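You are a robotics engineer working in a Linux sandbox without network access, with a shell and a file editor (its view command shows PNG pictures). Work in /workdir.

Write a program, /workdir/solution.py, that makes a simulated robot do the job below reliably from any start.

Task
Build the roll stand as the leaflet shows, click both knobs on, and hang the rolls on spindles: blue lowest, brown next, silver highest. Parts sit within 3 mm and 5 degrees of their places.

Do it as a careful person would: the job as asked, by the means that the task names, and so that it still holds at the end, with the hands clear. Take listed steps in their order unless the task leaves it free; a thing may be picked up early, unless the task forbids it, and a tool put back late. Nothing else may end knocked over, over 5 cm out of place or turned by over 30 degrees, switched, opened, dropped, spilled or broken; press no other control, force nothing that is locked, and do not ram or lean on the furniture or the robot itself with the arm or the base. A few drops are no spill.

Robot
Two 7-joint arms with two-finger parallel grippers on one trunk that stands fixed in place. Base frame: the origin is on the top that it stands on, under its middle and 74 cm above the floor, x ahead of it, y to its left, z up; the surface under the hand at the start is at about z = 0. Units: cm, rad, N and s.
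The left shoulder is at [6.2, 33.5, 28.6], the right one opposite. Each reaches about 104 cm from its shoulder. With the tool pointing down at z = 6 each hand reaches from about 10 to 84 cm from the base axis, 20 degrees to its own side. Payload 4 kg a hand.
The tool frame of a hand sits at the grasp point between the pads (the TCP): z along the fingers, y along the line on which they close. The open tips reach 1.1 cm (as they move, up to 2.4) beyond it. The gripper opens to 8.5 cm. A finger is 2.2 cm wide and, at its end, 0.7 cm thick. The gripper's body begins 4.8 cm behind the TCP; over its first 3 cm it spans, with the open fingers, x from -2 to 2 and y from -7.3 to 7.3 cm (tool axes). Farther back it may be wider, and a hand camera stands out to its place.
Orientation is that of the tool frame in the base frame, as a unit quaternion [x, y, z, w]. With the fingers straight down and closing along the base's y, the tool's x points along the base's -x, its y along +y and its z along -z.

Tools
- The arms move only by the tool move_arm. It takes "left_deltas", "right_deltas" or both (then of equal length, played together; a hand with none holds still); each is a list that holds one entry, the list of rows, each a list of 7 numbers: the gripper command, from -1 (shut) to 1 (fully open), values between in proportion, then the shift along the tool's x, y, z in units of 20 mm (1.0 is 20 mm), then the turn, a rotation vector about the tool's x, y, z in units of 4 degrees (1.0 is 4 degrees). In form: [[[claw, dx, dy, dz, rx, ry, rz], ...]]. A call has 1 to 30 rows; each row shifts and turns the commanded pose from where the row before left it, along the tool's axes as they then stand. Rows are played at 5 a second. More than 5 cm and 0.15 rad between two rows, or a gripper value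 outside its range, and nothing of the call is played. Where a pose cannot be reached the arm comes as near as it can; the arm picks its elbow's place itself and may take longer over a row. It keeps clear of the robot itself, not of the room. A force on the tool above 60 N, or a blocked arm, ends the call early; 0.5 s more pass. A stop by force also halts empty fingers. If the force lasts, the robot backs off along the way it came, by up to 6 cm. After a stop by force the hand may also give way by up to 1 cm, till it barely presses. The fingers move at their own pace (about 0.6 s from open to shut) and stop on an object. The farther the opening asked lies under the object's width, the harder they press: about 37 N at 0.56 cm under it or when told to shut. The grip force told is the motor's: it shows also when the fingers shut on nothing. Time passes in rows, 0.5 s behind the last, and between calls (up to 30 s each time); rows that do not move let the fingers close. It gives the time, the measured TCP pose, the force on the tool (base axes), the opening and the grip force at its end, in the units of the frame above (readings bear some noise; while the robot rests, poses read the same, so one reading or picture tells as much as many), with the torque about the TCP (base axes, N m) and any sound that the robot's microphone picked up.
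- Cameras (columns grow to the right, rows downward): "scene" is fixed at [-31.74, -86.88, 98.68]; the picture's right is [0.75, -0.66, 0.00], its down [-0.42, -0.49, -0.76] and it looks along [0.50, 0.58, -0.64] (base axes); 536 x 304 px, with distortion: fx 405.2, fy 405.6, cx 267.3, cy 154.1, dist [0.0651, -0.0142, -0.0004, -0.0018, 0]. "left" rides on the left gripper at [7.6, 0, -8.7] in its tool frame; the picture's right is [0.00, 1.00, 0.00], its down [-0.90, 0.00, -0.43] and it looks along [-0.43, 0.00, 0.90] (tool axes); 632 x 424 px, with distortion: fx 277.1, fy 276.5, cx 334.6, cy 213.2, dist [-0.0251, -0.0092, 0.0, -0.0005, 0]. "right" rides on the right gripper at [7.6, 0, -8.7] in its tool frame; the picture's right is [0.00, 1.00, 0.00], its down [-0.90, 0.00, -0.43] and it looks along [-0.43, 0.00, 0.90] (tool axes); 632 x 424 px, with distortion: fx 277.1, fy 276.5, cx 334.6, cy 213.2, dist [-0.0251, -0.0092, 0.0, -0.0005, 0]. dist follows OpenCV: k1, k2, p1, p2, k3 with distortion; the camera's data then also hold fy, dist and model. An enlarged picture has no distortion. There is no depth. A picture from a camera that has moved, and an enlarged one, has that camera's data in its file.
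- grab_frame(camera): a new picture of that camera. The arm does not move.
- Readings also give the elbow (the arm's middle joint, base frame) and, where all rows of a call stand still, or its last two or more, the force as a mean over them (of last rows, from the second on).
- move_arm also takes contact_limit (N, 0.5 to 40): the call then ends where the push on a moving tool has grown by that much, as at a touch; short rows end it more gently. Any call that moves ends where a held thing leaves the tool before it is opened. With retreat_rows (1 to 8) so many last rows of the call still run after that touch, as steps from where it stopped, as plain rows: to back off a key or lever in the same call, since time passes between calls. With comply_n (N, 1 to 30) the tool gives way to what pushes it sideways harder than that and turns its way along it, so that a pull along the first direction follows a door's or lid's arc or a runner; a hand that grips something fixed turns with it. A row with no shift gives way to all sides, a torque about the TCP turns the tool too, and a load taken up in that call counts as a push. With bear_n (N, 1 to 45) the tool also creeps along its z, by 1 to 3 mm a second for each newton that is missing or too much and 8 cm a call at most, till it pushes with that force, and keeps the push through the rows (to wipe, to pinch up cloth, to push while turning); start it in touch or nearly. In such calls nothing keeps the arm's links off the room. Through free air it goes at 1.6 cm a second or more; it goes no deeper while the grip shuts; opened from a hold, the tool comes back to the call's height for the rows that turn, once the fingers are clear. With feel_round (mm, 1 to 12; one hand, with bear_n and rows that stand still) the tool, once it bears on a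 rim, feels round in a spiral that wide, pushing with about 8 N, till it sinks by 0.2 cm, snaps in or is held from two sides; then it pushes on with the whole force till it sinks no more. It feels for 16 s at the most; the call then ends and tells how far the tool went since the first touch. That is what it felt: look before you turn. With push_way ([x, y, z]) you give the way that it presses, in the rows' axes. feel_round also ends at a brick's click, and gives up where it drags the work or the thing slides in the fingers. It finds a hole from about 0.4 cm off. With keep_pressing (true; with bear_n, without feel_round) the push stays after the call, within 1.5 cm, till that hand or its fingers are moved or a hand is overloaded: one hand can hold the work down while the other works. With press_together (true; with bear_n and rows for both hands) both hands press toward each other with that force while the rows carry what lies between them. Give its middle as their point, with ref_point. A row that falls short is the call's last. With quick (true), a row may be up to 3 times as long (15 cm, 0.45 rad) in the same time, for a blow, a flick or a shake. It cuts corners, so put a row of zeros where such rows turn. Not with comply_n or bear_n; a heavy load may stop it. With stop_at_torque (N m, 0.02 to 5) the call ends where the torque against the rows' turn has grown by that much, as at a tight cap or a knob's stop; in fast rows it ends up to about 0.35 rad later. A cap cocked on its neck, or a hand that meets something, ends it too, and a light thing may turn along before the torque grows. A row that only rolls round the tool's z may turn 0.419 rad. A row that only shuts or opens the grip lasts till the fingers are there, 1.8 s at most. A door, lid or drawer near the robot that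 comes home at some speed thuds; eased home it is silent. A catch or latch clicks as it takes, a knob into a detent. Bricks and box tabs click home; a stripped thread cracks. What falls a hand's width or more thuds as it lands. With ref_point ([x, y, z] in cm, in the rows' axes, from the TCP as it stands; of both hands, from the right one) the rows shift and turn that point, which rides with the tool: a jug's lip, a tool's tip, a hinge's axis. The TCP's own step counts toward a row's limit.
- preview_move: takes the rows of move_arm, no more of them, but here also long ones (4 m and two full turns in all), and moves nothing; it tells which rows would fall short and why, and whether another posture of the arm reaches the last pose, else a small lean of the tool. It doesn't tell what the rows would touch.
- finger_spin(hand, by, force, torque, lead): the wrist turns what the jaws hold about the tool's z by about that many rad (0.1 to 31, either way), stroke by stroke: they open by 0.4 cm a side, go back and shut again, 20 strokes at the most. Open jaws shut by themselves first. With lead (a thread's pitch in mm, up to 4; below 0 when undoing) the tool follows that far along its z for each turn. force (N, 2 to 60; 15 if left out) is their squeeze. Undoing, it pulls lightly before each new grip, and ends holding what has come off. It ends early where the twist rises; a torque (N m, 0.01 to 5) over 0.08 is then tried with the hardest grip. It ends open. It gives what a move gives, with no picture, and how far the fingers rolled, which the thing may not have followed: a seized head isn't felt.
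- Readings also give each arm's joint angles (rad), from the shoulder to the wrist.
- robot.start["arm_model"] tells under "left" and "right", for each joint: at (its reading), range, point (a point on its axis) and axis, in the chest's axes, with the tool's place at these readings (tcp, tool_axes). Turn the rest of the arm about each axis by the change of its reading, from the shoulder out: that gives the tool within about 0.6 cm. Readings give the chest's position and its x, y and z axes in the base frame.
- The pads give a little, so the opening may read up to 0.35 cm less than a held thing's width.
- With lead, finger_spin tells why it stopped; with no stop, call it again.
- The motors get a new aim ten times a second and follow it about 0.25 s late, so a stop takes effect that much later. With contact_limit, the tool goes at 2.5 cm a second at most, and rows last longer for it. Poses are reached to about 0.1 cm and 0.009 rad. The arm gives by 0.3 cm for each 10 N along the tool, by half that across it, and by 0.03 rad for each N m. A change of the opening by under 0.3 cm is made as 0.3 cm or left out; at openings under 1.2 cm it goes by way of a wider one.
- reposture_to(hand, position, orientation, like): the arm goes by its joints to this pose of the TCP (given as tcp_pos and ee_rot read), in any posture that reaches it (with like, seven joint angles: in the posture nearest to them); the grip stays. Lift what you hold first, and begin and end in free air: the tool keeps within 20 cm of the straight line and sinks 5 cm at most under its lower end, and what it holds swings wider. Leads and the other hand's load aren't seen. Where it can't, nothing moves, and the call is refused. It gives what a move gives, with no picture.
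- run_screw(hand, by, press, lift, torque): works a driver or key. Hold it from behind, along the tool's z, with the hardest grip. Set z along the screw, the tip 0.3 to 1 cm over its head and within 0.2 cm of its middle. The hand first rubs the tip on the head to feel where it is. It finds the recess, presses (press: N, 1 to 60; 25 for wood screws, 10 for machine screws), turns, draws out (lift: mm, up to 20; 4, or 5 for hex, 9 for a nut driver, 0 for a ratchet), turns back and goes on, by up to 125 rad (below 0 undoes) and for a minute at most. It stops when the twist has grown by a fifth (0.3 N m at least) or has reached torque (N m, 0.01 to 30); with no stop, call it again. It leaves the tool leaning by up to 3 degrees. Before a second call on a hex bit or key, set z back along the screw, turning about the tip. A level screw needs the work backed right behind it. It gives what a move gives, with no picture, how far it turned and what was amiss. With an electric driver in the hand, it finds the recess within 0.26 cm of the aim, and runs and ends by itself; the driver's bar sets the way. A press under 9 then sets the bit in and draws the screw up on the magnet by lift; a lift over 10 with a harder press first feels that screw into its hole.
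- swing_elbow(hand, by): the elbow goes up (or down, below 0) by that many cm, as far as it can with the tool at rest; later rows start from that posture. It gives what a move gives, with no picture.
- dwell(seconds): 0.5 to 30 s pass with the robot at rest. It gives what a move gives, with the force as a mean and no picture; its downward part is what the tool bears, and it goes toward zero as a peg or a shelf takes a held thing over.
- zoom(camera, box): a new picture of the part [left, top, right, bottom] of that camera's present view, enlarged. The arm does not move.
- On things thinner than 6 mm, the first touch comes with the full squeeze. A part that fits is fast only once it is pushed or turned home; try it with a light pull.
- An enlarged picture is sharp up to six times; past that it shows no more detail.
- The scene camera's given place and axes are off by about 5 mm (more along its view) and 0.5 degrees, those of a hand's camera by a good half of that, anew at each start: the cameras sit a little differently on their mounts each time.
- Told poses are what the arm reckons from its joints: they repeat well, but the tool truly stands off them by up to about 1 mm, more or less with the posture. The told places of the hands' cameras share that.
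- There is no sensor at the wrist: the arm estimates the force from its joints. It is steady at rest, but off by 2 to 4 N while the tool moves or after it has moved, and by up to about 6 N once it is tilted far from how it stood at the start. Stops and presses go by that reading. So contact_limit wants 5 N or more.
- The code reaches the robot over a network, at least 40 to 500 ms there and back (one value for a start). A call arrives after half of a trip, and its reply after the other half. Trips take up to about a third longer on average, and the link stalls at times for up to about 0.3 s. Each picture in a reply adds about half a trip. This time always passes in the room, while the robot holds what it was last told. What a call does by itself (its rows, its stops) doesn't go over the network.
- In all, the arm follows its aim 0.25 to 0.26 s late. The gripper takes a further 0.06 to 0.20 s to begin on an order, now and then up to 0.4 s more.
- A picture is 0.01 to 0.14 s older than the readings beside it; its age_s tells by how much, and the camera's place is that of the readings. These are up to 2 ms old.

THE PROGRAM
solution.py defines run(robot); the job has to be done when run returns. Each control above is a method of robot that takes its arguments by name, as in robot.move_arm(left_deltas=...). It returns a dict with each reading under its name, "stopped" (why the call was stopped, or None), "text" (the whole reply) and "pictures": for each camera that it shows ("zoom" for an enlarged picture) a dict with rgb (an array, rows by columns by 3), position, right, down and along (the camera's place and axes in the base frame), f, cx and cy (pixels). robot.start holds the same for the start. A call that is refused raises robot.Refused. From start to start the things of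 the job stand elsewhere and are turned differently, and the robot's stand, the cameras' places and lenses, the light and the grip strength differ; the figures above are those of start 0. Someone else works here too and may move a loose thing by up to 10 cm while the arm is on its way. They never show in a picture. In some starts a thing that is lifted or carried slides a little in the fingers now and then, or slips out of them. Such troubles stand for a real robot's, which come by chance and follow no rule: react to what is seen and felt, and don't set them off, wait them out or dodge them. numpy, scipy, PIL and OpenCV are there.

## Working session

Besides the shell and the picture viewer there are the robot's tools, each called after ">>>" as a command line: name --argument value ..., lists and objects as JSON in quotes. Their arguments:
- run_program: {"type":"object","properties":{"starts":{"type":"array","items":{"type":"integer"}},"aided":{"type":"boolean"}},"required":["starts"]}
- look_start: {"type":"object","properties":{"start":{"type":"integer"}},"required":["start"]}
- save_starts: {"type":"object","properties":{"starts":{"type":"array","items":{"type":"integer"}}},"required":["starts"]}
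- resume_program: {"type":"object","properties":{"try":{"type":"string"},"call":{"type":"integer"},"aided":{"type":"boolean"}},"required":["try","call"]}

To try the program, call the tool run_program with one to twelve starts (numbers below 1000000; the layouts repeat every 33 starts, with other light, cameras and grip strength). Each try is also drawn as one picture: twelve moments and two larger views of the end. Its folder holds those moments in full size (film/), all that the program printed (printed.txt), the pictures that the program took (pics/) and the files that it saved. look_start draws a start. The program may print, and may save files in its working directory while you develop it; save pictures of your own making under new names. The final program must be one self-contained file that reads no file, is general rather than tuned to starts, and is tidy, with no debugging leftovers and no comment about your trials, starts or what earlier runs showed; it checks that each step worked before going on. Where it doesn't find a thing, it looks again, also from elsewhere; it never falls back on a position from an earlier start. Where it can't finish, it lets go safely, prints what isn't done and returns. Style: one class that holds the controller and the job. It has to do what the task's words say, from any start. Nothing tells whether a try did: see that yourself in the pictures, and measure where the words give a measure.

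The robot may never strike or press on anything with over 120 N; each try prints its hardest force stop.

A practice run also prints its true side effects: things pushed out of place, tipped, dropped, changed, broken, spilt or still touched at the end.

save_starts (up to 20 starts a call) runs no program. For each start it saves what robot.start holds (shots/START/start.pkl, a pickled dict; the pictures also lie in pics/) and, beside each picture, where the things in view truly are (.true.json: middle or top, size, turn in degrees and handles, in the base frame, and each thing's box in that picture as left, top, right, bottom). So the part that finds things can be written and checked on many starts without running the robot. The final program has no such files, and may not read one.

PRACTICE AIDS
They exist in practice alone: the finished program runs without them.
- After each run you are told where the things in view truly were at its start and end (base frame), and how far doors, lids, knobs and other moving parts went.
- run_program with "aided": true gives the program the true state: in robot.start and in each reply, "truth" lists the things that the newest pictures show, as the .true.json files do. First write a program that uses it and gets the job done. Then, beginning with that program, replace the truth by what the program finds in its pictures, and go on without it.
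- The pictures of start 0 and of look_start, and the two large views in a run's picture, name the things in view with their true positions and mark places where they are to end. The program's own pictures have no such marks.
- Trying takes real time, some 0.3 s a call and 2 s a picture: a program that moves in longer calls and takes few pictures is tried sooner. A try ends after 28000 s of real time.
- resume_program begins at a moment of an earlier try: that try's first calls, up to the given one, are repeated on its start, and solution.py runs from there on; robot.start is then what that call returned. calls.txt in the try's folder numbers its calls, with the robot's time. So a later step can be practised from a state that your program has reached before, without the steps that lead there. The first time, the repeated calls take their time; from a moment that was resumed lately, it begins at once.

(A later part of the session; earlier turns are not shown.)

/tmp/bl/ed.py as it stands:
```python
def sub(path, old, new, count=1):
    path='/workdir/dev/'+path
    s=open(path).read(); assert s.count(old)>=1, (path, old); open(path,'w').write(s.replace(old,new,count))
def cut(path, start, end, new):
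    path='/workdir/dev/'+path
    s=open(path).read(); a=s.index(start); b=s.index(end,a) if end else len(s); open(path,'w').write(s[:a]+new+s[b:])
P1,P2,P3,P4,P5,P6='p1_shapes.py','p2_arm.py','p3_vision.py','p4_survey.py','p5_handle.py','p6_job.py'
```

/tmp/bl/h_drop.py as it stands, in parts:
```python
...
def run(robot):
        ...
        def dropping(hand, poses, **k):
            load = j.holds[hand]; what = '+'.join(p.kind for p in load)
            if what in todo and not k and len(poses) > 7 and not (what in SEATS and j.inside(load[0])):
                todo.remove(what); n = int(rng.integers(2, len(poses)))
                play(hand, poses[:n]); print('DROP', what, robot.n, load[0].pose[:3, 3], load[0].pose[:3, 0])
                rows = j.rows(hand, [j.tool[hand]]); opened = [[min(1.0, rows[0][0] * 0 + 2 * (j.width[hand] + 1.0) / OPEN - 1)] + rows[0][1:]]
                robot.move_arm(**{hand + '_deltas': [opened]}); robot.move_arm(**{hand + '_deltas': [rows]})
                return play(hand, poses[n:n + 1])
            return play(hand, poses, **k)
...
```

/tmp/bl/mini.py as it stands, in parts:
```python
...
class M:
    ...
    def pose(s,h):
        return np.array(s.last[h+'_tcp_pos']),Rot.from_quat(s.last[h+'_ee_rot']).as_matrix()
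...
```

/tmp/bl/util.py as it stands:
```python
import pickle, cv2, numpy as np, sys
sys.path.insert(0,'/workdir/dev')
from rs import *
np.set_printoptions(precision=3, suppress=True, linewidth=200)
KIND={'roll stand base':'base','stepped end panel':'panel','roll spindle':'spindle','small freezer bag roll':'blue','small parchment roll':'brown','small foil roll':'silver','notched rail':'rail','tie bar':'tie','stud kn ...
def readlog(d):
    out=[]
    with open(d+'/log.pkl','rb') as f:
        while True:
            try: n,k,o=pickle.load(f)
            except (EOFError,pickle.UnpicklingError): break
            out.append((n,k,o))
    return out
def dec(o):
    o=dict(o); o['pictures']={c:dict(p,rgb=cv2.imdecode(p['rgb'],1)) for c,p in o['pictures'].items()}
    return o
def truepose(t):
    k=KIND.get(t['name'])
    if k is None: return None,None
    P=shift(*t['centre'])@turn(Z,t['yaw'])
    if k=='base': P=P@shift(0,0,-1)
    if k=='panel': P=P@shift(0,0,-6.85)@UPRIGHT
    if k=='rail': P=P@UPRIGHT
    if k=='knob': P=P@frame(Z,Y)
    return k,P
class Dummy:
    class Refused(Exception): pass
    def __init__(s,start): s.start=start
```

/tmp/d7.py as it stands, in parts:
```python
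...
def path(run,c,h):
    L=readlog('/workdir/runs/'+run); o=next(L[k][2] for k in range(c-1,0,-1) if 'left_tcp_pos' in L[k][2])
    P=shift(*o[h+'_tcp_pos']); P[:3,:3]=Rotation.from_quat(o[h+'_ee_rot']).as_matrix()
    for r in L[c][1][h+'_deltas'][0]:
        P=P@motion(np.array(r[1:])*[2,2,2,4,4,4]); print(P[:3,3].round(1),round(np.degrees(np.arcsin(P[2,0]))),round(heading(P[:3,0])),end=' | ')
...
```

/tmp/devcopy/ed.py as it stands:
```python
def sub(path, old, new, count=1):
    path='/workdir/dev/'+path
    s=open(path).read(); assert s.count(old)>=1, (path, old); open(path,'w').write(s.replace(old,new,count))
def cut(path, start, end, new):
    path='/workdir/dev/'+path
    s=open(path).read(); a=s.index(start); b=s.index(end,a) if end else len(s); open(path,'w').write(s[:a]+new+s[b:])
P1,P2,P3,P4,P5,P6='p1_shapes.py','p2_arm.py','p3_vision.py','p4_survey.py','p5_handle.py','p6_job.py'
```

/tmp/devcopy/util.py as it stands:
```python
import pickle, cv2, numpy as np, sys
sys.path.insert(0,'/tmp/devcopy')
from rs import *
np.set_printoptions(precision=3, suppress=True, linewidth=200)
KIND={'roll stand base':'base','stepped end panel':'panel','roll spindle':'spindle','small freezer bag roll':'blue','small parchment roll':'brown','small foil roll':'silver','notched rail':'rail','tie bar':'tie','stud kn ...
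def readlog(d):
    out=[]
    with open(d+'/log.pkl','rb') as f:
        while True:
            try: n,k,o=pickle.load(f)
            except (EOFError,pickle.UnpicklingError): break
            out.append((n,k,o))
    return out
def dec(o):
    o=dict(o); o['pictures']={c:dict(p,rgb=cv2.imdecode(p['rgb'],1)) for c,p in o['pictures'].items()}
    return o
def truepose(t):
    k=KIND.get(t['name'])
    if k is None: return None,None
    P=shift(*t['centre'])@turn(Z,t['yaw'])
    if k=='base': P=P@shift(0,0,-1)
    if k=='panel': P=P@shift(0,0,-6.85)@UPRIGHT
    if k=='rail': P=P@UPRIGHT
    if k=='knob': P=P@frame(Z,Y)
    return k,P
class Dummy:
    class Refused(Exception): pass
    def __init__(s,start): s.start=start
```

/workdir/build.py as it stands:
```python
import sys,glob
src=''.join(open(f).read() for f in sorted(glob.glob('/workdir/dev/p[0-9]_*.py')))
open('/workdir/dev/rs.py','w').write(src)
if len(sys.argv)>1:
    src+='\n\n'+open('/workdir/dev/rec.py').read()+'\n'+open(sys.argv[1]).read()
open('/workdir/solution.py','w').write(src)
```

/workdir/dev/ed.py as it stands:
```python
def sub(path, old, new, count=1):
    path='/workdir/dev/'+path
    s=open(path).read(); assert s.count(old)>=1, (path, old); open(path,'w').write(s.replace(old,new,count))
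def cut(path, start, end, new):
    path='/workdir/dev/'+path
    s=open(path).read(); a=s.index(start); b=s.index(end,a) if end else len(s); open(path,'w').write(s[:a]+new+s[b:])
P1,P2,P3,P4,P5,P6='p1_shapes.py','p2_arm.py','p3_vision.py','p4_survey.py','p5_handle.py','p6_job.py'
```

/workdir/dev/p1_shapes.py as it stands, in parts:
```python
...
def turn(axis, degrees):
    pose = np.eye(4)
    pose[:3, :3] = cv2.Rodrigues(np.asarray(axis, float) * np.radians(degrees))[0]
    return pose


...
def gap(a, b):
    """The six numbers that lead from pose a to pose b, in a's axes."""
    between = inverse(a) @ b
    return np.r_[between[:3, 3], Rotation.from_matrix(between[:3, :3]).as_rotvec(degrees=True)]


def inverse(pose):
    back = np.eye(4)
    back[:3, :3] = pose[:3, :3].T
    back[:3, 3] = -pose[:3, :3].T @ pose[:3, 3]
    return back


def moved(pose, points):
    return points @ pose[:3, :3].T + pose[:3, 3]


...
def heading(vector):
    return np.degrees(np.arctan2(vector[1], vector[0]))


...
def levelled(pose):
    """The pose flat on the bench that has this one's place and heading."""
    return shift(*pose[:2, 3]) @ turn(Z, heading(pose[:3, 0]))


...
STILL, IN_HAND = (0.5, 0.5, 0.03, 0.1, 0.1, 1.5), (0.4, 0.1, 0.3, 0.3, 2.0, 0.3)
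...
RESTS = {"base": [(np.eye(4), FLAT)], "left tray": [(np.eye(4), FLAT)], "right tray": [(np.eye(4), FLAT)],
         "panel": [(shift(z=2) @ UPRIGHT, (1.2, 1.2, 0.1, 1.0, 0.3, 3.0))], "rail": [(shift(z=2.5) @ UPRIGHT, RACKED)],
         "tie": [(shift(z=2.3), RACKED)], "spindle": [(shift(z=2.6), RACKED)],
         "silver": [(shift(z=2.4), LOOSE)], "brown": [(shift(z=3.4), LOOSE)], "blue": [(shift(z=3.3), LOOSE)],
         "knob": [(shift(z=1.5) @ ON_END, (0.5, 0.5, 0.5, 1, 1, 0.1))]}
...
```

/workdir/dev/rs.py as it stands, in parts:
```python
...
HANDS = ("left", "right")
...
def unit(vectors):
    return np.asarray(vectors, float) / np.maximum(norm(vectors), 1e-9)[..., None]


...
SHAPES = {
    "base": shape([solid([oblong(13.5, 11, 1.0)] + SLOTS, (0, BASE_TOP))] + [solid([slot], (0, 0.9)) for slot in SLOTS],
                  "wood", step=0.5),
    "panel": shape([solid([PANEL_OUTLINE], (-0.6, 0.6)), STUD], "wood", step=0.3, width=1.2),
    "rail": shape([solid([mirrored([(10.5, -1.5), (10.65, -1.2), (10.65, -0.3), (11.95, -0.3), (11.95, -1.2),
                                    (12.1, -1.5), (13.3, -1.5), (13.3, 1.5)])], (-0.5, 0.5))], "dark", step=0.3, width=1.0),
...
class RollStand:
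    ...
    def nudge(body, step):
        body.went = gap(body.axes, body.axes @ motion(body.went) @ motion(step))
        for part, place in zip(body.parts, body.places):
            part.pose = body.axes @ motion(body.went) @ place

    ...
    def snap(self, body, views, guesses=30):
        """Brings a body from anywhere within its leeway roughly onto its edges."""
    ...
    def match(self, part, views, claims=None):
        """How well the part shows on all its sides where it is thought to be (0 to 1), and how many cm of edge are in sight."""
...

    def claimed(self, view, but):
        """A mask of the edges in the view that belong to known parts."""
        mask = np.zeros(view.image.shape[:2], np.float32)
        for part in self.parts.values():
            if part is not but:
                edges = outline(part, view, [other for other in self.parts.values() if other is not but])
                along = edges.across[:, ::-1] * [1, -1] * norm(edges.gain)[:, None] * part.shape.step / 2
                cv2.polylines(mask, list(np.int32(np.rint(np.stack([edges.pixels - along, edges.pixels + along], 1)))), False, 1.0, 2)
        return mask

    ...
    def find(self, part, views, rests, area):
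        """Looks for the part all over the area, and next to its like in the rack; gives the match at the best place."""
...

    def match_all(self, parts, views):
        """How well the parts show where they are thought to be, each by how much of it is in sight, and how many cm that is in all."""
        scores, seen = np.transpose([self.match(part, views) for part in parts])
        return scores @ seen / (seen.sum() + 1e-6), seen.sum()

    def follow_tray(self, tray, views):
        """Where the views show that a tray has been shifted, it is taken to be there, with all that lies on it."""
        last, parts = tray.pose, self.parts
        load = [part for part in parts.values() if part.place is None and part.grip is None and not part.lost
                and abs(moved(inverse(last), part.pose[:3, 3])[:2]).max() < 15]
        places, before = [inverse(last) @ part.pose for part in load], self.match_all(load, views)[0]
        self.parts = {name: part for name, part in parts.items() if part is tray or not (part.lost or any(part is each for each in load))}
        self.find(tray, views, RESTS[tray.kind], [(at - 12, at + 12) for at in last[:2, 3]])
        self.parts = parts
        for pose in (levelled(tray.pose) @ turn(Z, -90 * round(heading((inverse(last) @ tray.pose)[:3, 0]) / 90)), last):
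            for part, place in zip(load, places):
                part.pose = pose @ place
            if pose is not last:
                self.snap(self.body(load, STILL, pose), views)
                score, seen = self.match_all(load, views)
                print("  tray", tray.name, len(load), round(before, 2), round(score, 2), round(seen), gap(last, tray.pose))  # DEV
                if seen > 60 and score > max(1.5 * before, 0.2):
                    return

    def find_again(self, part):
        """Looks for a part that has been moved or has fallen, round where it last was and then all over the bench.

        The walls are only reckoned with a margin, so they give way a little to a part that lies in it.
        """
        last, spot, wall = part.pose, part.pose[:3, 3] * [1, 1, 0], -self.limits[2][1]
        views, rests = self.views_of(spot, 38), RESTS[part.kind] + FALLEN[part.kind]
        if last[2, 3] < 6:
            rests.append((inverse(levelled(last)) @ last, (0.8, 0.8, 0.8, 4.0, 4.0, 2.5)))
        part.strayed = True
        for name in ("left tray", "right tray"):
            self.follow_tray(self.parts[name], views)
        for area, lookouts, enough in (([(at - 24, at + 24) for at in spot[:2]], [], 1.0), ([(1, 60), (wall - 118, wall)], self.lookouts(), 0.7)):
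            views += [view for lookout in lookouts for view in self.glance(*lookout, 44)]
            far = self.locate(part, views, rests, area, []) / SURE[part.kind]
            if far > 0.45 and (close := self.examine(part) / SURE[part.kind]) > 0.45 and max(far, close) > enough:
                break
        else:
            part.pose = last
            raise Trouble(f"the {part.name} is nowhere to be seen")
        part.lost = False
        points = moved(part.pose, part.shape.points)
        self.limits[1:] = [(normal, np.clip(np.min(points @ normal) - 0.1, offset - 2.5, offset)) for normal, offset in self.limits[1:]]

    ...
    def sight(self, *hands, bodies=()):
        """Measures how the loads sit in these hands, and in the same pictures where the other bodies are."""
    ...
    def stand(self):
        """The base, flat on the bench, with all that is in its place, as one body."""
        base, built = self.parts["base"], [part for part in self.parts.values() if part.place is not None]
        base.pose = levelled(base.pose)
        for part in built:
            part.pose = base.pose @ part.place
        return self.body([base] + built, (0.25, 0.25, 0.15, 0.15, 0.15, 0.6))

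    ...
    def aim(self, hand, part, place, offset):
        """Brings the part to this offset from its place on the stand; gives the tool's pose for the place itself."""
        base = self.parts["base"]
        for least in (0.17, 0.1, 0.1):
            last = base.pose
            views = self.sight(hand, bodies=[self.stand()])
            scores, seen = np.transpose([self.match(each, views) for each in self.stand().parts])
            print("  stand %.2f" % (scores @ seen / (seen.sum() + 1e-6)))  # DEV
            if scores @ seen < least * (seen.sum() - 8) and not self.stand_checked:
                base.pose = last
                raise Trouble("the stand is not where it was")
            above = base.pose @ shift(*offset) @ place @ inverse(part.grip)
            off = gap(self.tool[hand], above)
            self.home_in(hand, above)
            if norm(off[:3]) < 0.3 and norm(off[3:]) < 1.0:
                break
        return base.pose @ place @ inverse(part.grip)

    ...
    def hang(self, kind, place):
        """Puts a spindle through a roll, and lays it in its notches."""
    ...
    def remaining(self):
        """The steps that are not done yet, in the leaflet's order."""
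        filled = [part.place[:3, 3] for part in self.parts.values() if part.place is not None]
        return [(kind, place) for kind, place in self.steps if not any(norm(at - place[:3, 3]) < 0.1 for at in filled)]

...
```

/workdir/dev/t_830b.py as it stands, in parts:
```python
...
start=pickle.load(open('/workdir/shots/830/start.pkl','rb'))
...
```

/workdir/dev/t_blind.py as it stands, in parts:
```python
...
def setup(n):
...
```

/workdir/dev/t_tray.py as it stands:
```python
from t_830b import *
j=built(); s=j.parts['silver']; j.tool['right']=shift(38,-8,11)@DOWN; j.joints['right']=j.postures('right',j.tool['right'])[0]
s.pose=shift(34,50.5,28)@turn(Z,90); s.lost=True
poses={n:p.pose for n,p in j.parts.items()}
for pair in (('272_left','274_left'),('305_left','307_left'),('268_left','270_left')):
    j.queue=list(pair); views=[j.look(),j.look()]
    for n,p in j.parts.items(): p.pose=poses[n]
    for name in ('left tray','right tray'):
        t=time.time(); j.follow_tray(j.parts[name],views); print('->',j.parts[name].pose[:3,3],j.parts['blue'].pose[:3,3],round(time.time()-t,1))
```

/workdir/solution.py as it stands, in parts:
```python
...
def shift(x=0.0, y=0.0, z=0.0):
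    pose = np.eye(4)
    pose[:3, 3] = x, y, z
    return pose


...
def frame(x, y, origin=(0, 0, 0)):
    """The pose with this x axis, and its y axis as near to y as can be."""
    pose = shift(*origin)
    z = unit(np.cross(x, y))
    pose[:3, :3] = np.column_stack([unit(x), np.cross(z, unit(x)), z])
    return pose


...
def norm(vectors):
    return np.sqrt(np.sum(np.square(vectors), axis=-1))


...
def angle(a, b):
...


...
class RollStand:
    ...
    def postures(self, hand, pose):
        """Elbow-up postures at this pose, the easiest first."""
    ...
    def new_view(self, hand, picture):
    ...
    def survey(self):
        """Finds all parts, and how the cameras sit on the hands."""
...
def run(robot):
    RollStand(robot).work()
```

```bash
cd /workdir/dev; python3 - <<'EOF'
from ed import *
cut(P4, '    def match_all(self', '    def find_again(self', '''    def follow_tray(self, tray, views):
        """Where the views show that a tray has been shifted, it is taken to be there, with all that lies on it."""
        last, parts = tray.pose, self.parts
        load = {name: part for name, part in parts.items() if part.place is None and part.grip is None and not part.lost
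                and abs(moved(inverse(last), part.pose[:3, 3])[:2]).max() < 15}
        body = self.body(list(load.values()), STILL, last)
        before = self.match_all(body.parts, views)[0]
        self.parts = {name: part for name, part in parts.items() if part is tray or not (part.lost or name in load)}
        self.find(tray, views, RESTS[tray.kind], [(at - 12, at + 12) for at in last[:2, 3]])
        self.parts = parts
        found = levelled(tray.pose) @ turn(Z, -90 * round(heading((inverse(last) @ tray.pose)[:3, 0]) / 90))
        self.nudge(body, gap(last, found))
        self.snap(self.body(body.parts, STILL, found), views)
        score, seen = self.match_all(body.parts, views)
        print("  tray", tray.name, len(load), round(before, 2), round(score, 2), round(seen), gap(last, tray.pose))  # DEV
        if seen < 60 or score < max(1.5 * before, 0.2):
            self.nudge(body, gap(found, last))

''')
sub(P3, '''    def claimed(self, view, but):
''', '''    def match_all(self, parts, views):
        """The same for several parts together, each of which counts by how much of it is in sight."""
        scores, seen = np.transpose([self.match(part, views) for part in parts])
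        return scores @ seen / (seen.sum() + 1e-6), seen.sum()

    def claimed(self, view, but):
''')
sub(P6, '''            scores, seen = np.transpose([self.match(each, views) for each in self.stand().parts])
            print("  stand %.2f" % (scores @ seen / (seen.sum() + 1e-6)))  # DEV
            if scores @ seen < least * (seen.sum() - 8) and not self.stand_checked:
''', '''            score, seen = self.match_all(self.stand().parts, views)
            print("  stand %.2f" % score)  # DEV
            if score * seen < least * (seen - 8) and not self.stand_checked:
''')
EOF
cd ..; python3 build.py dev/h_foil.py; echo drag > dev/exp.txt; cd dev; python3 t_tray.py; sed -n '/^def hand_balls/,/^def /p' p1_shapes.py
```

```text
[ 272_left ] [ 274_left ]   tray left tray 3 0.04 0.42 443 [ 5.78  -1.527  0.008 -0.155 -0.081 -6.501]
-> [41.701 43.486 -0.056] [37.741 43.947  3.832] 1.2
  tray right tray 4 0.35 0.04 12 [-4.749 12.211 -0.036 -0.094  0.002 -1.573]
-> [ 35.824 -22.133   0.016] [37.741 43.947  3.832] 0.9
[ 305_left ] [ 307_left ]   tray left tray 3 0.04 0.41 428 [ 5.802 -1.59   0.024 -0.11  -0.002 -6.46 ]
-> [41.722 43.423 -0.04 ] [37.768 43.878  3.854] 1.2
  tray right tray 4 0.28 0.05 52 [-2.769 12.118 -0.035 -0.083  0.005  3.03 ]
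-> [ 35.824 -22.133   0.016] [37.768 43.878  3.854] 1.0
[ 268_left ] [ 270_left ]   tray left tray 3 0.04 0.35 419 [ 5.815 -1.404  0.049 -0.221 -0.085 -6.663]
-> [41.736 43.608 -0.015] [37.778 44.085  3.873] 1.3
  tray right tray 4 0.36 0.38 227 [ 0.027  0.005 -0.026 -0.065 -0.039  0.045]
-> [ 35.824 -22.133   0.016] [37.778 44.085  3.873] 1.2
def hand_balls(opening):
    """The hand as rows of x, y, z and radius in the tool's axes, with the room that each needs."""
    balls = []
    for k, (half, outline) in enumerate(finger_pieces(opening)):
        for a, b in zip(outline, outline[1:] + outline[:1]):
            for y, z in [a] + list(spaced(a, b, 0.6 if k < 2 else 1.0)):
                balls += [(x, side * y, z, 0.1 if k < 2 else 0.3) for x in (-half, 0, half) for side in (-1, 1)]
    balls += [(x, y, -5.8, 1.5) for x in (-1, 1) for y in (-2, 0, 2)]
    balls += [(0, y, -8.3, 3.0) for y in (-2, 2)]
    balls += [(0, 0, z, 4.6) for z in (-11.5, -14.5)] + [(0, 0, z, 5.0) for z in (-18, -22, -26)]
    balls += [(x, y, z, 1.7) for x, z in ((8.0, -9.4), (8.6, -11.0), (5.5, -11.8)) for y in (-1.1, 1.1)]
    balls += [(-4.0, y, z, 1.9) for y in (-1.2, 1.2) for z in (-9.5, -11.8)]
    balls += [(5.0, y, -16.5, 3.4) for y in (-2.2, 2.2)]
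    return np.array(balls)


# ---------------------------------------------------------------- holds

# Holds for turning a knob over: the angle off its top, where the tips are, the cost, and the fingers' clearance.
TURNING_HOLDS = [(90, 0.35, 0.6, 4.0, 2.0), (90, 0.35, 0.6, 4.5, 1.0), (90, 0.35, 0.25, 5.0, 0.8), (75, 0.3, 0.5, 4.2, 1.4),
                 (60, 0.2, 0.25, 4.6, 1.4), (45, 0, 0, 5.0, 1.4), (135, 0, 0, 5.0, 1.4), (150, 0.2, -0.15, 5.3, 1.4)]

# Holds at a spindle's end: where the tips are, how far the hand leans outward, and the cost.
SPINDLE_HOLDS = [(-13.75, -0.9, 25, 0.0), (-13.65, -0.9, 15, 0.8), (-13.55, -0.22, 25, 2.6), (-13.45, -0.9, 0, 3.0), (-13.45, -0.5, 0, 3.5)]


def new_hold(cost, pose, width, clearance, proper=True):
```

>>> run_program --starts '[830]' --aided true

```text
start 830: the program ran to its end; ended at 99 s after 32 calls; force stops 0; side effects: none; picture: runs/039_start830/film.png
truly, at the start (base frame, cm): roll stand base middle [36.6, 13.7, 1.0], turned -96.0 degrees; stepped end panel middle [44.5, 45.0, 8.9], turned -90.0 degrees; stepped end panel middle [49.2, 45.0, 8.9], turned -90.0 degrees; roll spindle middle [28.7, -22.0, 2.6], turned -90.0 degrees; small freezer bag roll middle [32.0, 45.0, 3.8], turned -90.0 degrees; roll spindle middle [33.5, -22.0, 2.6], turned -90.0 degrees; small parchment roll middle [39.3, 45.0, 3.9], turned -90.0 degrees; roll spindle middle [38.3, -22.0, 2.6], turned -90.0 degrees; small foil roll middle [16.8, 50.5, 1.7], turned -89.0 degrees; notched rail middle [48.8, -22.0, 2.5], turned -90.0 degrees; tie bar middle [43.6, -22.0, 2.3], turned -90.0 degrees; stud knob middle [15.1, -19.8, 1.1], turned -119.0 degrees; stud knob middle [15.5, -6.9, 1.1], turned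 91.0 degrees; grey draining board middle [36.0, -22.0, 1.2], turned -90.0 degrees; roll stand leaflet middle [62.5, 11.5, 13.3], turned -90.0 degrees; grey draining board middle [36.0, 45.0, 1.8], turned -90.0 degrees
truly, at the end (base frame, cm): roll stand base middle [36.6, 13.7, 1.0], turned -96.0 degrees; stepped end panel middle [44.5, 45.0, 8.9], turned -90.0 degrees; stepped end panel middle [49.2, 45.0, 8.9], turned -90.0 degrees; roll spindle middle [28.7, -22.0, 2.6], turned -90.0 degrees; small freezer bag roll middle [32.0, 45.0, 3.8], turned -90.0 degrees; roll spindle middle [33.5, -22.0, 2.6], turned -90.0 degrees; small parchment roll middle [39.3, 45.0, 3.9], turned -90.0 degrees; roll spindle middle [38.3, -22.0, 2.6], turned -90.0 degrees; small foil roll middle [16.9, 43.9, 1.7], turned -89.0 degrees; notched rail middle [48.8, -22.0, 2.5], turned -90.0 degrees; tie bar middle [43.6, -22.0, 2.3], turned -90.0 degrees; stud knob middle [15.1, -19.8, 1.1], turned -119.0 degrees; stud knob middle [15.5, -6.9, 1.1], turned 91.0 degrees; grey draining board middle [36.0, 45.0, 1.8], turned -90.0 degrees; grey draining board middle [36.0, -22.0, 1.2], turned -90.0 degrees
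EXPERIMENT drag
  drag right [16.93 41.62  6.11] [16.93 34.25  6.11] 20
  play ['contact_limit'] stopped in row 21 (right hand): the force on the tool changed by as much as was asked; the commanded pose now lies on the row's line, as far along as the tool got [16.8  41.61  5.69] [-0.6, -1.2, 0.9]
  play ['bear_n', 'push_way'] None [16.92 34.54  5.6 ] [-0.4, 1.1, 5.3]
  tray left tray 5 0.32 0.11 576 [-5.7   0.08  0.05 -0.22  0.    0.32]
  tray right tray 6 0.0 0.02 19 [ -0.81  10.99  -0.03  -0.09  -0.01 -14.49]
silver 0.42 [17.  44.   1.5]
 examine silver 2 [0.42] [17.04 44.06  1.69] [-0.01  1.   -0.01]
TRUTH {'small foil roll2': ([17.0, 43.9, 1.7], [20.0, 3.5, 3.5], -89.0), 'grey draining boar2': ([36.0, 45.0, 1.8], [30.0, 30.0, 3.5], -90.0), 'grey draining boar-1': ([36.0, -22.0, 1.2], [30.0, 30.0, 2.4], -90.0)}
silver left 4.04 72.0
 pick silver left [0.08 0.1  0.03 0.   0.06 0.46] 0.37
  play ['contact_limit'] None [17.2  44.57  3.44] [0.8, -0.7, 0.5]
  (0.33 3.44 7.6)  (0.43 3.44 11.7)
```

>>> save_starts --starts '[519,553,574,590,625,659,693,727,761,796,865]'

```text
shots/519: start.pkl, pics/000_scene.true.json, pics/000_right.true.json, pics/000_left.true.json
shots/553: start.pkl, pics/000_scene.true.json, pics/000_right.true.json, pics/000_left.true.json
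shots/574: start.pkl, pics/000_scene.true.json, pics/000_right.true.json, pics/000_left.true.json
shots/590: start.pkl, pics/000_scene.true.json, pics/000_right.true.json, pics/000_left.true.json
shots/625: start.pkl, pics/000_scene.true.json, pics/000_right.true.json, pics/000_left.true.json
shots/659: start.pkl, pics/000_scene.true.json, pics/000_right.true.json, pics/000_left.true.json
shots/693: start.pkl, pics/000_scene.true.json, pics/000_right.true.json, pics/000_left.true.json
shots/727: start.pkl, pics/000_scene.true.json, pics/000_right.true.json, pics/000_left.true.json
shots/761: start.pkl, pics/000_scene.true.json, pics/000_right.true.json, pics/000_left.true.json
shots/796: start.pkl, pics/000_scene.true.json, pics/000_right.true.json, pics/000_left.true.json
shots/865: start.pkl, pics/000_scene.true.json, pics/000_right.true.json, pics/000_left.true.json
```

```bash
cd /workdir/dev; python3 - <<'EOF'
from ed import *
cut(P4, '    def follow_tray(self', '    def find_again(self', '''    def follow_tray(self, tray, views):
        """Where the views show that a tray has been shifted, it is taken to be there, with all that lies on it."""
        parts = self.parts
        poses = {name: part.pose for name, part in parts.items() if part.place is None and part.grip is None and not part.lost
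                 and abs(moved(inverse(tray.pose), part.pose[:3, 3])[:2]).max() < 15}
        load = [parts[name] for name in poses]
        score, seen = self.match_all(load, views)
        found = [(max(1.5 * score, 0.2), list(poses.values()))]
        for leader in load if score < 0.25 and seen > 60 else []:
            last = poses[leader.name]
            self.parts = {name: part for name, part in parts.items() if part is leader or not (part.lost or name in poses)}
            self.find(leader, views, RESTS[leader.kind], [(at - 12, at + 12) for at in last[:2, 3]])
            self.parts = parts
            yaw = (heading(leader.pose[:3, 0]) - heading(last[:3, 0]) + 45) % 90 - 45
            change = shift(*leader.pose[:2, 3]) @ turn(Z, yaw) @ shift(*-last[:2, 3])
            for part in load:
                part.pose = change @ poses[part.name]
            self.snap(self.body(load, STILL, tray.pose), views)
            found.append((self.match_all(load, views)[0], [part.pose for part in load]))
        for part, pose in zip(load, max(found, key=lambda item: item[0])[1]):
            part.pose = pose
        print("  tray", tray.name, round(score, 2), round(seen), np.array([each for each, _ in found]), gap(poses[tray.name], tray.pose))  # DEV

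''')
EOF
cd ..; python3 build.py; cp final_v2.py solution.py; cd dev; python3 t_tray.py; cat > t_tray2.py <<'EOF'
from util import *
import json,time,os,glob,io,contextlib
from multiprocessing import Pool
def one(run):
    P=f'/workdir/runs/{run}/pics/'; start=pickle.load(open(f'/workdir/shots/{run.split("start")[1]}/start.pkl','rb'))
    names=[os.path.basename(f)[:-4] for f in sorted(glob.glob(P+'*.png')) if not os.path.basename(f).startswith('000')]
    seen=[]
    class Player(RollStand):
        def visit(s,*a,**k): return True
        def look(s,hand=None):
            name=names.pop(0); hand=name.split('_')[1]; jj=json.load(open(P+name+'.json')); jj['rgb']=cv2.imread(P+name+'.png')[...,::-1]
            s.tool[hand]=frame(jj['right'],jj['down'],jj['position'])@inverse(s.camera[hand]); q=s.postures(hand,s.tool[hand])
            if q: s.joints[hand]=q[0]
            seen.append(s.new_view(hand,jj)); return seen[-1]
    j=Player(Dummy(start)); out=[]
    with contextlib.redirect_stdout(io.StringIO()): j.survey()
    for v in seen: v.pose=v.told@j.mount[v.hand]
    true={n:p.pose for n,p in j.parts.items()}; rng=np.random.default_rng(int(run[-3:]))
    for name in ('left tray','right tray'):
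        tray=j.parts[name]; c=true[name][:3,3]
        views=sorted([v for v in seen if v.pose[2,3]>30],key=lambda v:angle(v.pose[:3,2],c-v.pose[:3,3]))[:2]
        for k in range(4):
            d=rng.uniform(2,10)*turn(Z,rng.uniform(0,360))[:3,0]*(k>0); ch=shift(*c+d)@turn(Z,rng.uniform(-12,12)*(k>0))@shift(*-c)
            for n,p in j.parts.items(): p.pose=ch@true[n] if abs(moved(inverse(true[name]),true[n][:3,3])[:2]).max()<15 else true[n]
            t=time.time()
            with contextlib.redirect_stdout(io.StringIO()) as o: j.follow_tray(tray,views)
            g=gap(true[name],tray.pose); out.append(f"{run} {d[:2].round(1)} err {norm(g[:3]):.2f} {g[5]:.1f} t={time.time()-t:.0f} {o.getvalue().split(']')[0]}]")
    return '\n'.join(out)
if __name__=='__main__':
    with Pool(2) as p:
        for s in p.imap(one,sys.argv[1:]): print(s,flush=True)
EOF
time python3 t_tray2.py 033_start519 033_start590 034_start693 034_start796
```

```text
[ 272_left ] [ 274_left ]   tray left tray 0.04 469 [0.2   0.421 0.423 0.423] [ 5.779 -1.524 -0.015  0.053 -0.049 -6.476]
-> [41.7   43.489 -0.078] [37.741 43.934  3.813] 2.9
  tray right tray 0.35 26 [0.525] [0. 0. 0. 0. 0. 0.]
-> [ 35.824 -22.133   0.016] [37.741 43.934  3.813] 0.0
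[ 305_left ] [ 307_left ]   tray left tray 0.04 408 [0.2   0.416 0.416 0.416] [ 5.812 -1.59  -0.009  0.091  0.004 -6.402]
-> [41.732 43.422 -0.073] [37.777 43.86   3.822] 2.8
  tray right tray 0.28 38 [0.418] [0. 0. 0. 0. 0. 0.]
-> [ 35.824 -22.133   0.016] [37.777 43.86   3.822] 0.0
[ 268_left ] [ 270_left ]   tray left tray 0.04 408 [0.2   0.349 0.347 0.348] [ 5.821 -1.385  0.004 -0.022 -0.089 -6.595]
-> [41.742 43.627 -0.059] [37.783 44.086  3.829] 3.2
  tray right tray 0.36 226 [0.547] [0. 0. 0. 0. 0. 0.]
-> [ 35.824 -22.133   0.016] [37.783 44.086  3.829] 0.1
033_start519 [0. 0.] err 0.00 0.0 t=0   tray left tray 0.42 650 [0.635]
033_start519 [-1.4  5.4] err 0.06 0.1 t=9   tray left tray 0.06 678 [0.2   0.429 0.429 0.43  0.146 0.429]
033_start519 [5.4 1.4] err 0.05 0.1 t=8   tray left tray 0.06 680 [0.2   0.429 0.429 0.429 0.147 0.429]
033_start519 [-1.5 -2. ] err 0.05 0.0 t=8   tray left tray 0.06 631 [0.2   0.43  0.429 0.43  0.147 0.429]
033_start519 [ 0. -0.] err 0.00 0.0 t=0   tray right tray 0.42 1022 [0.629]
033_start519 [-2.7  4. ] err 0.06 -0.0 t=8   tray right tray 0.06 988 [0.2   0.425 0.425 0.424 0.18  0.114 0.424 0.045]
033_start519 [-8.6 -1.8] err 0.06 0.0 t=8   tray right tray 0.06 973 [0.2   0.418 0.418 0.419 0.418 0.418 0.419 0.037 0.039]
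033_start519 [-2.2 -1.4] err 0.06 -0.0 t=7   tray right tray 0.05 1007 [0.2   0.425 0.425 0.425 0.18  0.114 0.424 0.042]
033_start590 [-0.  0.] err 0.00 0.0 t=0   tray left tray 0.47 807 [0.708]
033_start590 [-7.8  6. ] err 0.01 -0.0 t=11   tray left tray 0.03 815 [0.2   0.471 0.471 0.153 0.471 0.471 0.472]
033_start590 [-0.3 -3.7] err 0.01 -0.0 t=10   tray left tray 0.08 812 [0.2   0.471 0.471 0.153 0.471 0.471 0.472]
033_start590 [-1.7  2.8] err 0.01 -0.0 t=11   tray left tray 0.06 795 [0.2   0.472 0.471 0.153 0.471 0.471 0.471]
033_start590 [-0. -0.] err 0.00 0.0 t=0   tray right tray 0.49 993 [0.733]
033_start590 [ 4.  -6.4] err 0.03 0.0 t=7   tray right tray 0.03 901 [0.2   0.496 0.495 0.495 0.132 0.217 0.496]
033_start590 [4.1 3.4] err 0.03 0.0 t=7   tray right tray 0.04 962 [0.2   0.496 0.495 0.495 0.132 0.217 0.495]
033_start590 [ 3.9 -1.4] err 0.03 0.0 t=7   tray right tray 0.05 941 [0.2   0.496 0.495 0.495 0.132 0.217 0.495]
034_start693 [0. 0.] err 0.00 0.0 t=0   tray left tray 0.42 752 [0.624]
034_start693 [-6.5  0.1] err 0.03 0.0 t=8   tray left tray 0.08 746 [0.2   0.373 0.374 0.374 0.131 0.375 0.089]
034_start693 [-3.9 -0.7] err 0.03 0.0 t=9   tray left tray 0.07 788 [0.2   0.38  0.376 0.376 0.134 0.376 0.067]
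034_start693 [ 2.  -0.8] err 0.02 0.0 t=7   tray left tray 0.05 832 [0.2   0.415 0.413 0.412 0.142 0.418]
034_start693 [-0.  0.] err 0.00 0.0 t=0   tray right tray 0.46 994 [0.686]
034_start693 [ 2.4 -5. ] err 0.06 0.0 t=5   tray right tray 0.06 944 [0.2   0.464 0.464 0.464 0.198 0.199 0.464]
034_start693 [-1.8  4.8] err 0.06 0.0 t=6   tray right tray 0.04 990 [0.2   0.464 0.464 0.464 0.198 0.199 0.464]
034_start693 [7.6 4. ] err 0.06 0.0 t=6   tray right tray 0.03 901 [0.2   0.464 0.464 0.464 0.198 0.199 0.464]
034_start796 [0. 0.] err 0.00 0.0 t=0   tray left tray 0.39 701 [0.588]
034_start796 [-2.3 -3.2] err 0.05 -0.1 t=6   tray left tray 0.04 660 [0.2   0.412 0.411 0.412 0.135 0.413]
034_start796 [-0.8  4.6] err 0.05 -0.0 t=7   tray left tray 0.04 721 [0.2   0.413 0.412 0.411 0.134 0.413]
034_start796 [ 3.  -3.7] err 0.05 -0.0 t=7   tray left tray 0.04 757 [0.2   0.412 0.412 0.411 0.134 0.41 ]
034_start796 [-0.  0.] err 0.00 0.0 t=0   tray right tray 0.41 959 [0.608]
034_start796 [-1.  -4.7] err 0.09 0.0 t=6   tray right tray 0.05 882 [0.2   0.416 0.416 0.416 0.122 0.184 0.416]
034_start796 [-0.2  5.8] err 0.09 0.0 t=6   tray right tray 0.06 946 [0.2   0.417 0.416 0.417 0.123 0.184 0.416]
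034_start796 [ 7.7 -0.4] err 0.09 0.0 t=6   tray right tray 0.06 832 [0.2   0.416 0.416 0.416 0.122 0.184 0.416]
real	2m36.687s
user	5m3.314s
sys	0m1.278s
```

```bash
cd /workdir/dev; cat t_fall.py | head -50; cat > t_830c.py <<'EOF'
from t_blind import *
def case(k):
    out=io.StringIO(); t=time.time()
    with contextlib.redirect_stdout(out):
        r,j=setup(830); j.parts,j.joints,j.tool,j.width,j.limits,j.steps=pickle.load(open('/tmp/s830.pkl','rb')); r.q={h:j.joints[h].copy() for h in HANDS}; r.w=dict(j.width)
        for p in j.parts.values(): p.shape=SHAPES[p.kind]
        s=j.parts['silver']; s.strayed=True
        if k==0: s.pose=shift(35.6,50.6,5.0)@turn(Z,-90)
        if k==1: s.pose=shift(35.6,45.6,5.0)@turn(Z,-90)
        if k==2:
            s.pose=frame(unit(np.array([.594,.792,.138])),unit(np.array([-.8,.6,0])),(26.9,34.6,3.15)); ch=shift(41.75,43.5)@turn(Z,-6.5)@shift(-36,-45)
            for n in ('left tray','blue','brown'): j.parts[n].pose=ch@j.parts[n].pose
        if k==3: s.pose=shift(28.2,47,2.8)@turn(Z,-90)
        try: j.hang(*j.remaining()[0]); res='OK'
        except Trouble as e: res='TROUBLE '+str(e)
    return f'{k} {res} cpu={time.time()-t:.0f} '+' | '.join(l.strip() for l in out.getvalue().splitlines() if l.split()[0] in ('silver','spindle','meet','drag','hang'))
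if __name__=='__main__':
    with Pool(2) as p:
        for s in p.imap(case,range(4)): print(s,flush=True)
EOF
time python3 t_830c.py
```

```text
"""Kinematic dry run of taking fallen parts."""
from t_blind import *
def build(j,upto):
    for kind,place in j.steps[:upto]:
        part=j.spare(kind)[0]; part.place=place
        if kind in SEATS: j.spare('spindle')[0].place=shift(z=SAG)@place
    j.stand()
def case(a):
    what,n=a; out=io.StringIO(); t=time.time(); rng=np.random.default_rng(n)
    with contextlib.redirect_stdout(out):
        try:
            r,j=setup(n); j.look_inside=lambda *a:None
            k={'panel':rng.integers(2),'rail':2,'tie':3,'spindle':7,'both':7}[what]; build(j,k); kind,place=j.steps[k]
            part=j.spare(kind if what!='spindle' else what)[0]; part.strayed=True
            rest={'panel':shift(z=.6)@turn(X,180*rng.integers(2)),'rail':shift(z=.5),'tie':shift(z=1.4)@turn(X,90),'spindle':shift(z=.8),'both':shift(z=2.2)}[what]
            for _ in range(5000):
                up=2*(rng.random()<.3 and what=='panel' and k==0)
                part.pose=(shift(*j.parts['base'].pose[:2,3],2) if up else shift(rng.uniform(12,52),rng.uniform(-35,35)))@turn(Z,rng.uniform(0,360))@rest@shift(*-part.shape.middle*[1,1,0])
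                ob=j.obstacles('left',[part],alone=True); pts=moved(part.pose,part.shape.points[::4])
                if up or j.room(np.c_[pts+[0,0,.6],0*pts[:,0]],ob)>.5: break
            if what=='both':
                s=j.spare('spindle')[0]; s.pose=shift(z=-SAG)@part.pose@shift(rng.uniform(-6,6)); s.strayed=True
            print('AT',part.pose[:3,3].round(),round(heading(part.pose[:3,0])))
            (j.hang if kind in SEATS else j.fit_on)(kind,place); res='OK'
        except Trouble as e: res='TROUBLE '+str(e)
        except Exception: res=traceback.format_exc()[-700:]
    L=out.getvalue().splitlines(); open(f'/tmp/fall_{what}{n}.txt','w').write(out.getvalue())
    return f"{what} {n} {res} t={r.t:.0f} cpu={time.time()-t:.0f} | "+' ; '.join(' '.join(l.split()) for l in L if l.startswith(('AT','  meet','  hang')) or l.split()[0] in SHAPES)
if __name__=='__main__':
    with Pool(2) as p:
        for s in p.imap(case,[(w,int(n)) for w in sys.argv[1].split(',') for n in sys.argv[2:]]): print(s,flush=True)
0 OK cpu=41 silver left 6.71 0.0 | meet [34. 16. 25.] 30 32 10 | meet [ 34. -16.  25.] 45 58 -10 | spindle right 2.14 57 | meet [34. 16. 25.] 15 15 90 | hang 47.0 0.3 True 113
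1 TROUBLE no hand could take the silver where it lay cpu=21 drag left [35.6   38.422  9.214] [35.6   31.046  9.214] 0
2 OK cpu=62 silver left 6.14 0.0 | spindle right 1.9 15 | meet [34. 16. 25.] 15 15 90 | hang 47.0 0.3 True 65multiprocessing.pool.RemoteTraceback: 
"""
Traceback (most recent call last):
  File "/workdir/dev/t_830c.py", line 14, in case
    try: j.hang(*j.remaining()[0]); res='OK'
         ~~~~~~^^^^^^^^^^^^^^^^^^^
  File "/workdir/dev/rs.py", line 2347, in hang
    self.take([roll], self.goals(kind, place), [hand])
    ~~~~~~~~~^^^^^^^^^^^^^^^^^^^^^^^^^^^^^^^^^^^^^^^^^
  File "/workdir/dev/rs.py", line 2032, in take
    self.drag_clear(part)
    ~~~~~~~~~~~~~~~^^^^^^
  File "/workdir/dev/rs.py", line 1901, in drag_clear
    self.play(hand, way, bear_n=6, push_way=(-self.tool[hand][2, :3]).tolist())
    ~~~~~~~~~^^^^^^^^^^^^^^^^^^^^^^^^^^^^^^^^^^^^^^^^^^^^^^^^^^^^^^^^^^^^^^^^^^
  File "/workdir/dev/rs.py", line 927, in play
    if stopped := self.carry_on(self.robot.move_arm(**{hand + "_deltas": [self.rows(hand, now)]}, **options)):
                  ~~~~~~~~~~~~~^^^^^^^^^^^^^^^^^^^^^^^^^^^^^^^^^^^^^^^^^^^^^^^^^^^^^^^^^^^^^^^^^^^^^^^^^^^^^^
  File "/workdir/dev/rs.py", line 899, in carry_on
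    self.read(reply)
    ~~~~~~~~~^^^^^^^
  File "/workdir/dev/rs.py", line 894, in read
    self.width[hand] = float(np.clip(reply[hand + "_grip_width"], 0, OPEN))
                             ~~~~~~~^^^^^^^^^^^^^^^^^^^^^^^^^^^^^^^^^^^^^^
TypeError: '>=' not supported between instances of 'NoneType' and 'int'
"""

The above exception was the direct cause of the following exception:

Traceback (most recent call last):
  File "/workdir/dev/t_830c.py", line 19, in <module>
    for s in p.imap(case,range(4)): print(s,flush=True)
             ~~~~~~^^^^^^^^^^^^^^^
TypeError: '>=' not supported between instances of 'NoneType' and 'int'

real	1m23.814s
user	2m17.844s
sys	0m3.487s
```

```bash
cd /workdir; sed -e "s/^DROPS = .*/DROPS = ['silver', 'brown']/" -e "s/rng.integers(2, len(poses))/rng.integers(len(poses) - 5, len(poses))/" dev/h_drop.py > dev/h_drop2.py; python3 build.py dev/h_drop2.py
```

```text
(no output)
```

>>> run_program --starts '[830,693]' --aided true

```text
start 830: the program ran to its end; ended at 1266 s after 407 calls; force stops 0; side effects: none; picture: runs/041_start830/film.png
truly, at the start (base frame, cm): roll stand base middle [36.6, 13.7, 1.0], turned -96.0 degrees; stepped end panel middle [44.5, 45.0, 8.9], turned -90.0 degrees; stepped end panel middle [49.2, 45.0, 8.9], turned -90.0 degrees; roll spindle middle [28.7, -22.0, 2.6], turned -90.0 degrees; small freezer bag roll middle [32.0, 45.0, 3.8], turned -90.0 degrees; roll spindle middle [33.5, -22.0, 2.6], turned -90.0 degrees; small parchment roll middle [39.3, 45.0, 3.9], turned -90.0 degrees; roll spindle middle [38.3, -22.0, 2.6], turned -90.0 degrees; small foil roll middle [16.8, 50.5, 1.7], turned -89.0 degrees; notched rail middle [48.8, -22.0, 2.5], turned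 -90.0 degrees; tie bar middle [43.6, -22.0, 2.3], turned -90.0 degrees; stud knob middle [15.1, -19.8, 1.1], turned -119.0 degrees; stud knob middle [15.5, -6.9, 1.1], turned 91.0 degrees; grey draining board middle [36.0, -22.0, 1.2], turned -90.0 degrees; roll stand leaflet middle [62.5, 11.5, 13.3], turned -90.0 degrees; grey draining board middle [36.0, 45.0, 1.8], turned -90.0 degrees
truly, at the end (base frame, cm): roll stand base middle [36.6, 13.7, 1.0], turned -96.0 degrees; stepped end panel middle [35.5, 2.4, 8.9], turned 174.0 degrees; stepped end panel middle [37.7, 25.0, 8.9], turned 174.0 degrees; roll spindle middle [33.4, -24.7, 2.6], turned -90.0 degrees; small freezer bag roll middle [32.0, 45.0, 3.8], turned -90.0 degrees; roll spindle middle [38.2, -24.7, 2.6], turned -90.0 degrees; small parchment roll middle [39.3, 45.0, 3.9], turned -90.0 degrees; roll spindle middle [43.0, -24.7, 2.6], turned -90.0 degrees; small foil roll middle [16.8, 50.5, 1.7], turned -89.0 degrees; notched rail middle [50.7, -24.9, 2.0], turned -90.0 degrees; tie bar middle [47.6, -24.8, 2.3], turned -90.0 degrees; stud knob middle [15.1, -19.8, 1.1], turned -119.0 degrees; stud knob middle [15.5, -6.9, 1.1], turned 91.0 degrees; grey draining board middle [40.7, -24.7, 1.2], turned -90.0 degrees; roll stand leaflet middle [63.9, 11.6, 13.3], turned -86.0 degrees; grey draining board middle [36.0, 45.0, 1.8], turned -90.0 degrees
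Trouble: the panel 2 slipped out of the left hand.
Trouble: the rail slipped out of the right hand.
Trouble: no hand could take the rail where it lay.
Trouble: no hand could take the rail where it lay.
Trouble: no hand could take the rail where it lay.
Trouble: no hand could take the rail where it lay.
Trouble: no hand could take the rail where it lay.
Trouble: no hand could take the rail where it lay.
Trouble: no hand could take the rail where it lay.
Trouble: no hand could take the rail where it lay.
Trouble: no hand could take the rail where it lay.
Trouble: no hand could take the rail where it lay.
Trouble: no hand could take the rail where it lay.
Giving up: the rail could not be put in its place. Not in place: rail, tie, knob, knob, silver, brown, blue.
1859 1431 1266.0

start 693: the program ran to its end; ended at 1199 s after 577 calls; force stops 0; side effects: none; picture: runs/041_start693/film.png
truly, at the start (base frame, cm): roll stand base middle [31.6, 3.2, 1.0], turned -151.0 degrees; stepped end panel middle [42.3, 36.3, 8.9], turned -90.0 degrees; stepped end panel middle [47.0, 36.3, 8.9], turned -90.0 degrees; roll spindle middle [28.7, -32.0, 2.6], turned -90.0 degrees; small freezer bag roll middle [29.8, 36.2, 3.8], turned -90.0 degrees; roll spindle middle [33.5, -32.0, 2.6], turned -90.0 degrees; small parchment roll middle [37.1, 36.3, 3.9], turned -90.0 degrees; roll spindle middle [38.3, -32.0, 2.6], turned -90.0 degrees; small foil roll middle [15.6, 22.6, 2.5], turned -171.0 degrees; notched rail middle [48.8, -32.0, 2.5], turned -90.0 degrees; tie bar middle [43.6, -32.0, 2.3], turned -90.0 degrees; stud knob middle [14.9, -16.9, 1.0], turned -136.0 degrees; stud knob middle [17.1, -35.7, 1.1], turned 169.0 degrees; roll stand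 leaflet middle [60.8, 10.7, 13.3], turned -91.0 degrees; grey draining board middle [36.0, -32.0, 1.2], turned -90.0 degrees
truly, at the end (base frame, cm): roll stand base middle [31.5, 3.3, 1.0], turned -151.0 degrees; stepped end panel middle [41.5, 8.7, 8.9], turned 118.0 degrees; stepped end panel middle [21.6, -2.1, 8.9], turned 118.0 degrees; roll spindle middle [34.1, -1.5, 6.3], turned -151.0 degrees; small freezer bag roll middle [34.2, -1.6, 5.7], turned 29.0 degrees; roll spindle middle [31.4, 3.3, 8.3], turned 29.0 degrees; small parchment roll middle [31.5, 3.3, 7.7], turned -151.0 degrees; roll spindle middle [28.9, 8.1, 10.3], turned -151.0 degrees; small foil roll middle [28.9, 8.2, 9.7], turned 29.0 degrees; notched rail middle [35.9, -4.8, 4.7], turned -151.0 degrees; tie bar middle [27.0, 11.6, 15.1], turned -151.0 degrees; stud knob middle [17.1, 6.1, 16.6], turned -137.0 degrees; stud knob middle [37.0, 17.0, 16.6], turned 168.0 degrees; roll stand leaflet middle [60.8, 10.7, 13.3], turned -91.0 degrees; grey draining board middle [36.0, -32.0, 1.2], turned -90.0 degrees; grey draining board middle [33.8, 36.2, 1.8], turned -90.0 degrees
Trouble: the silver slipped out of the right hand.
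Trouble: the spindle does not go into the roll.
Trouble: the brown slipped out of the left hand.
The stand is built and the three rolls hang on it.
2294 1865 1198.6
```

```bash
cd /workdir; cp final_v2.py solution.py
```

```text
(no output)
```

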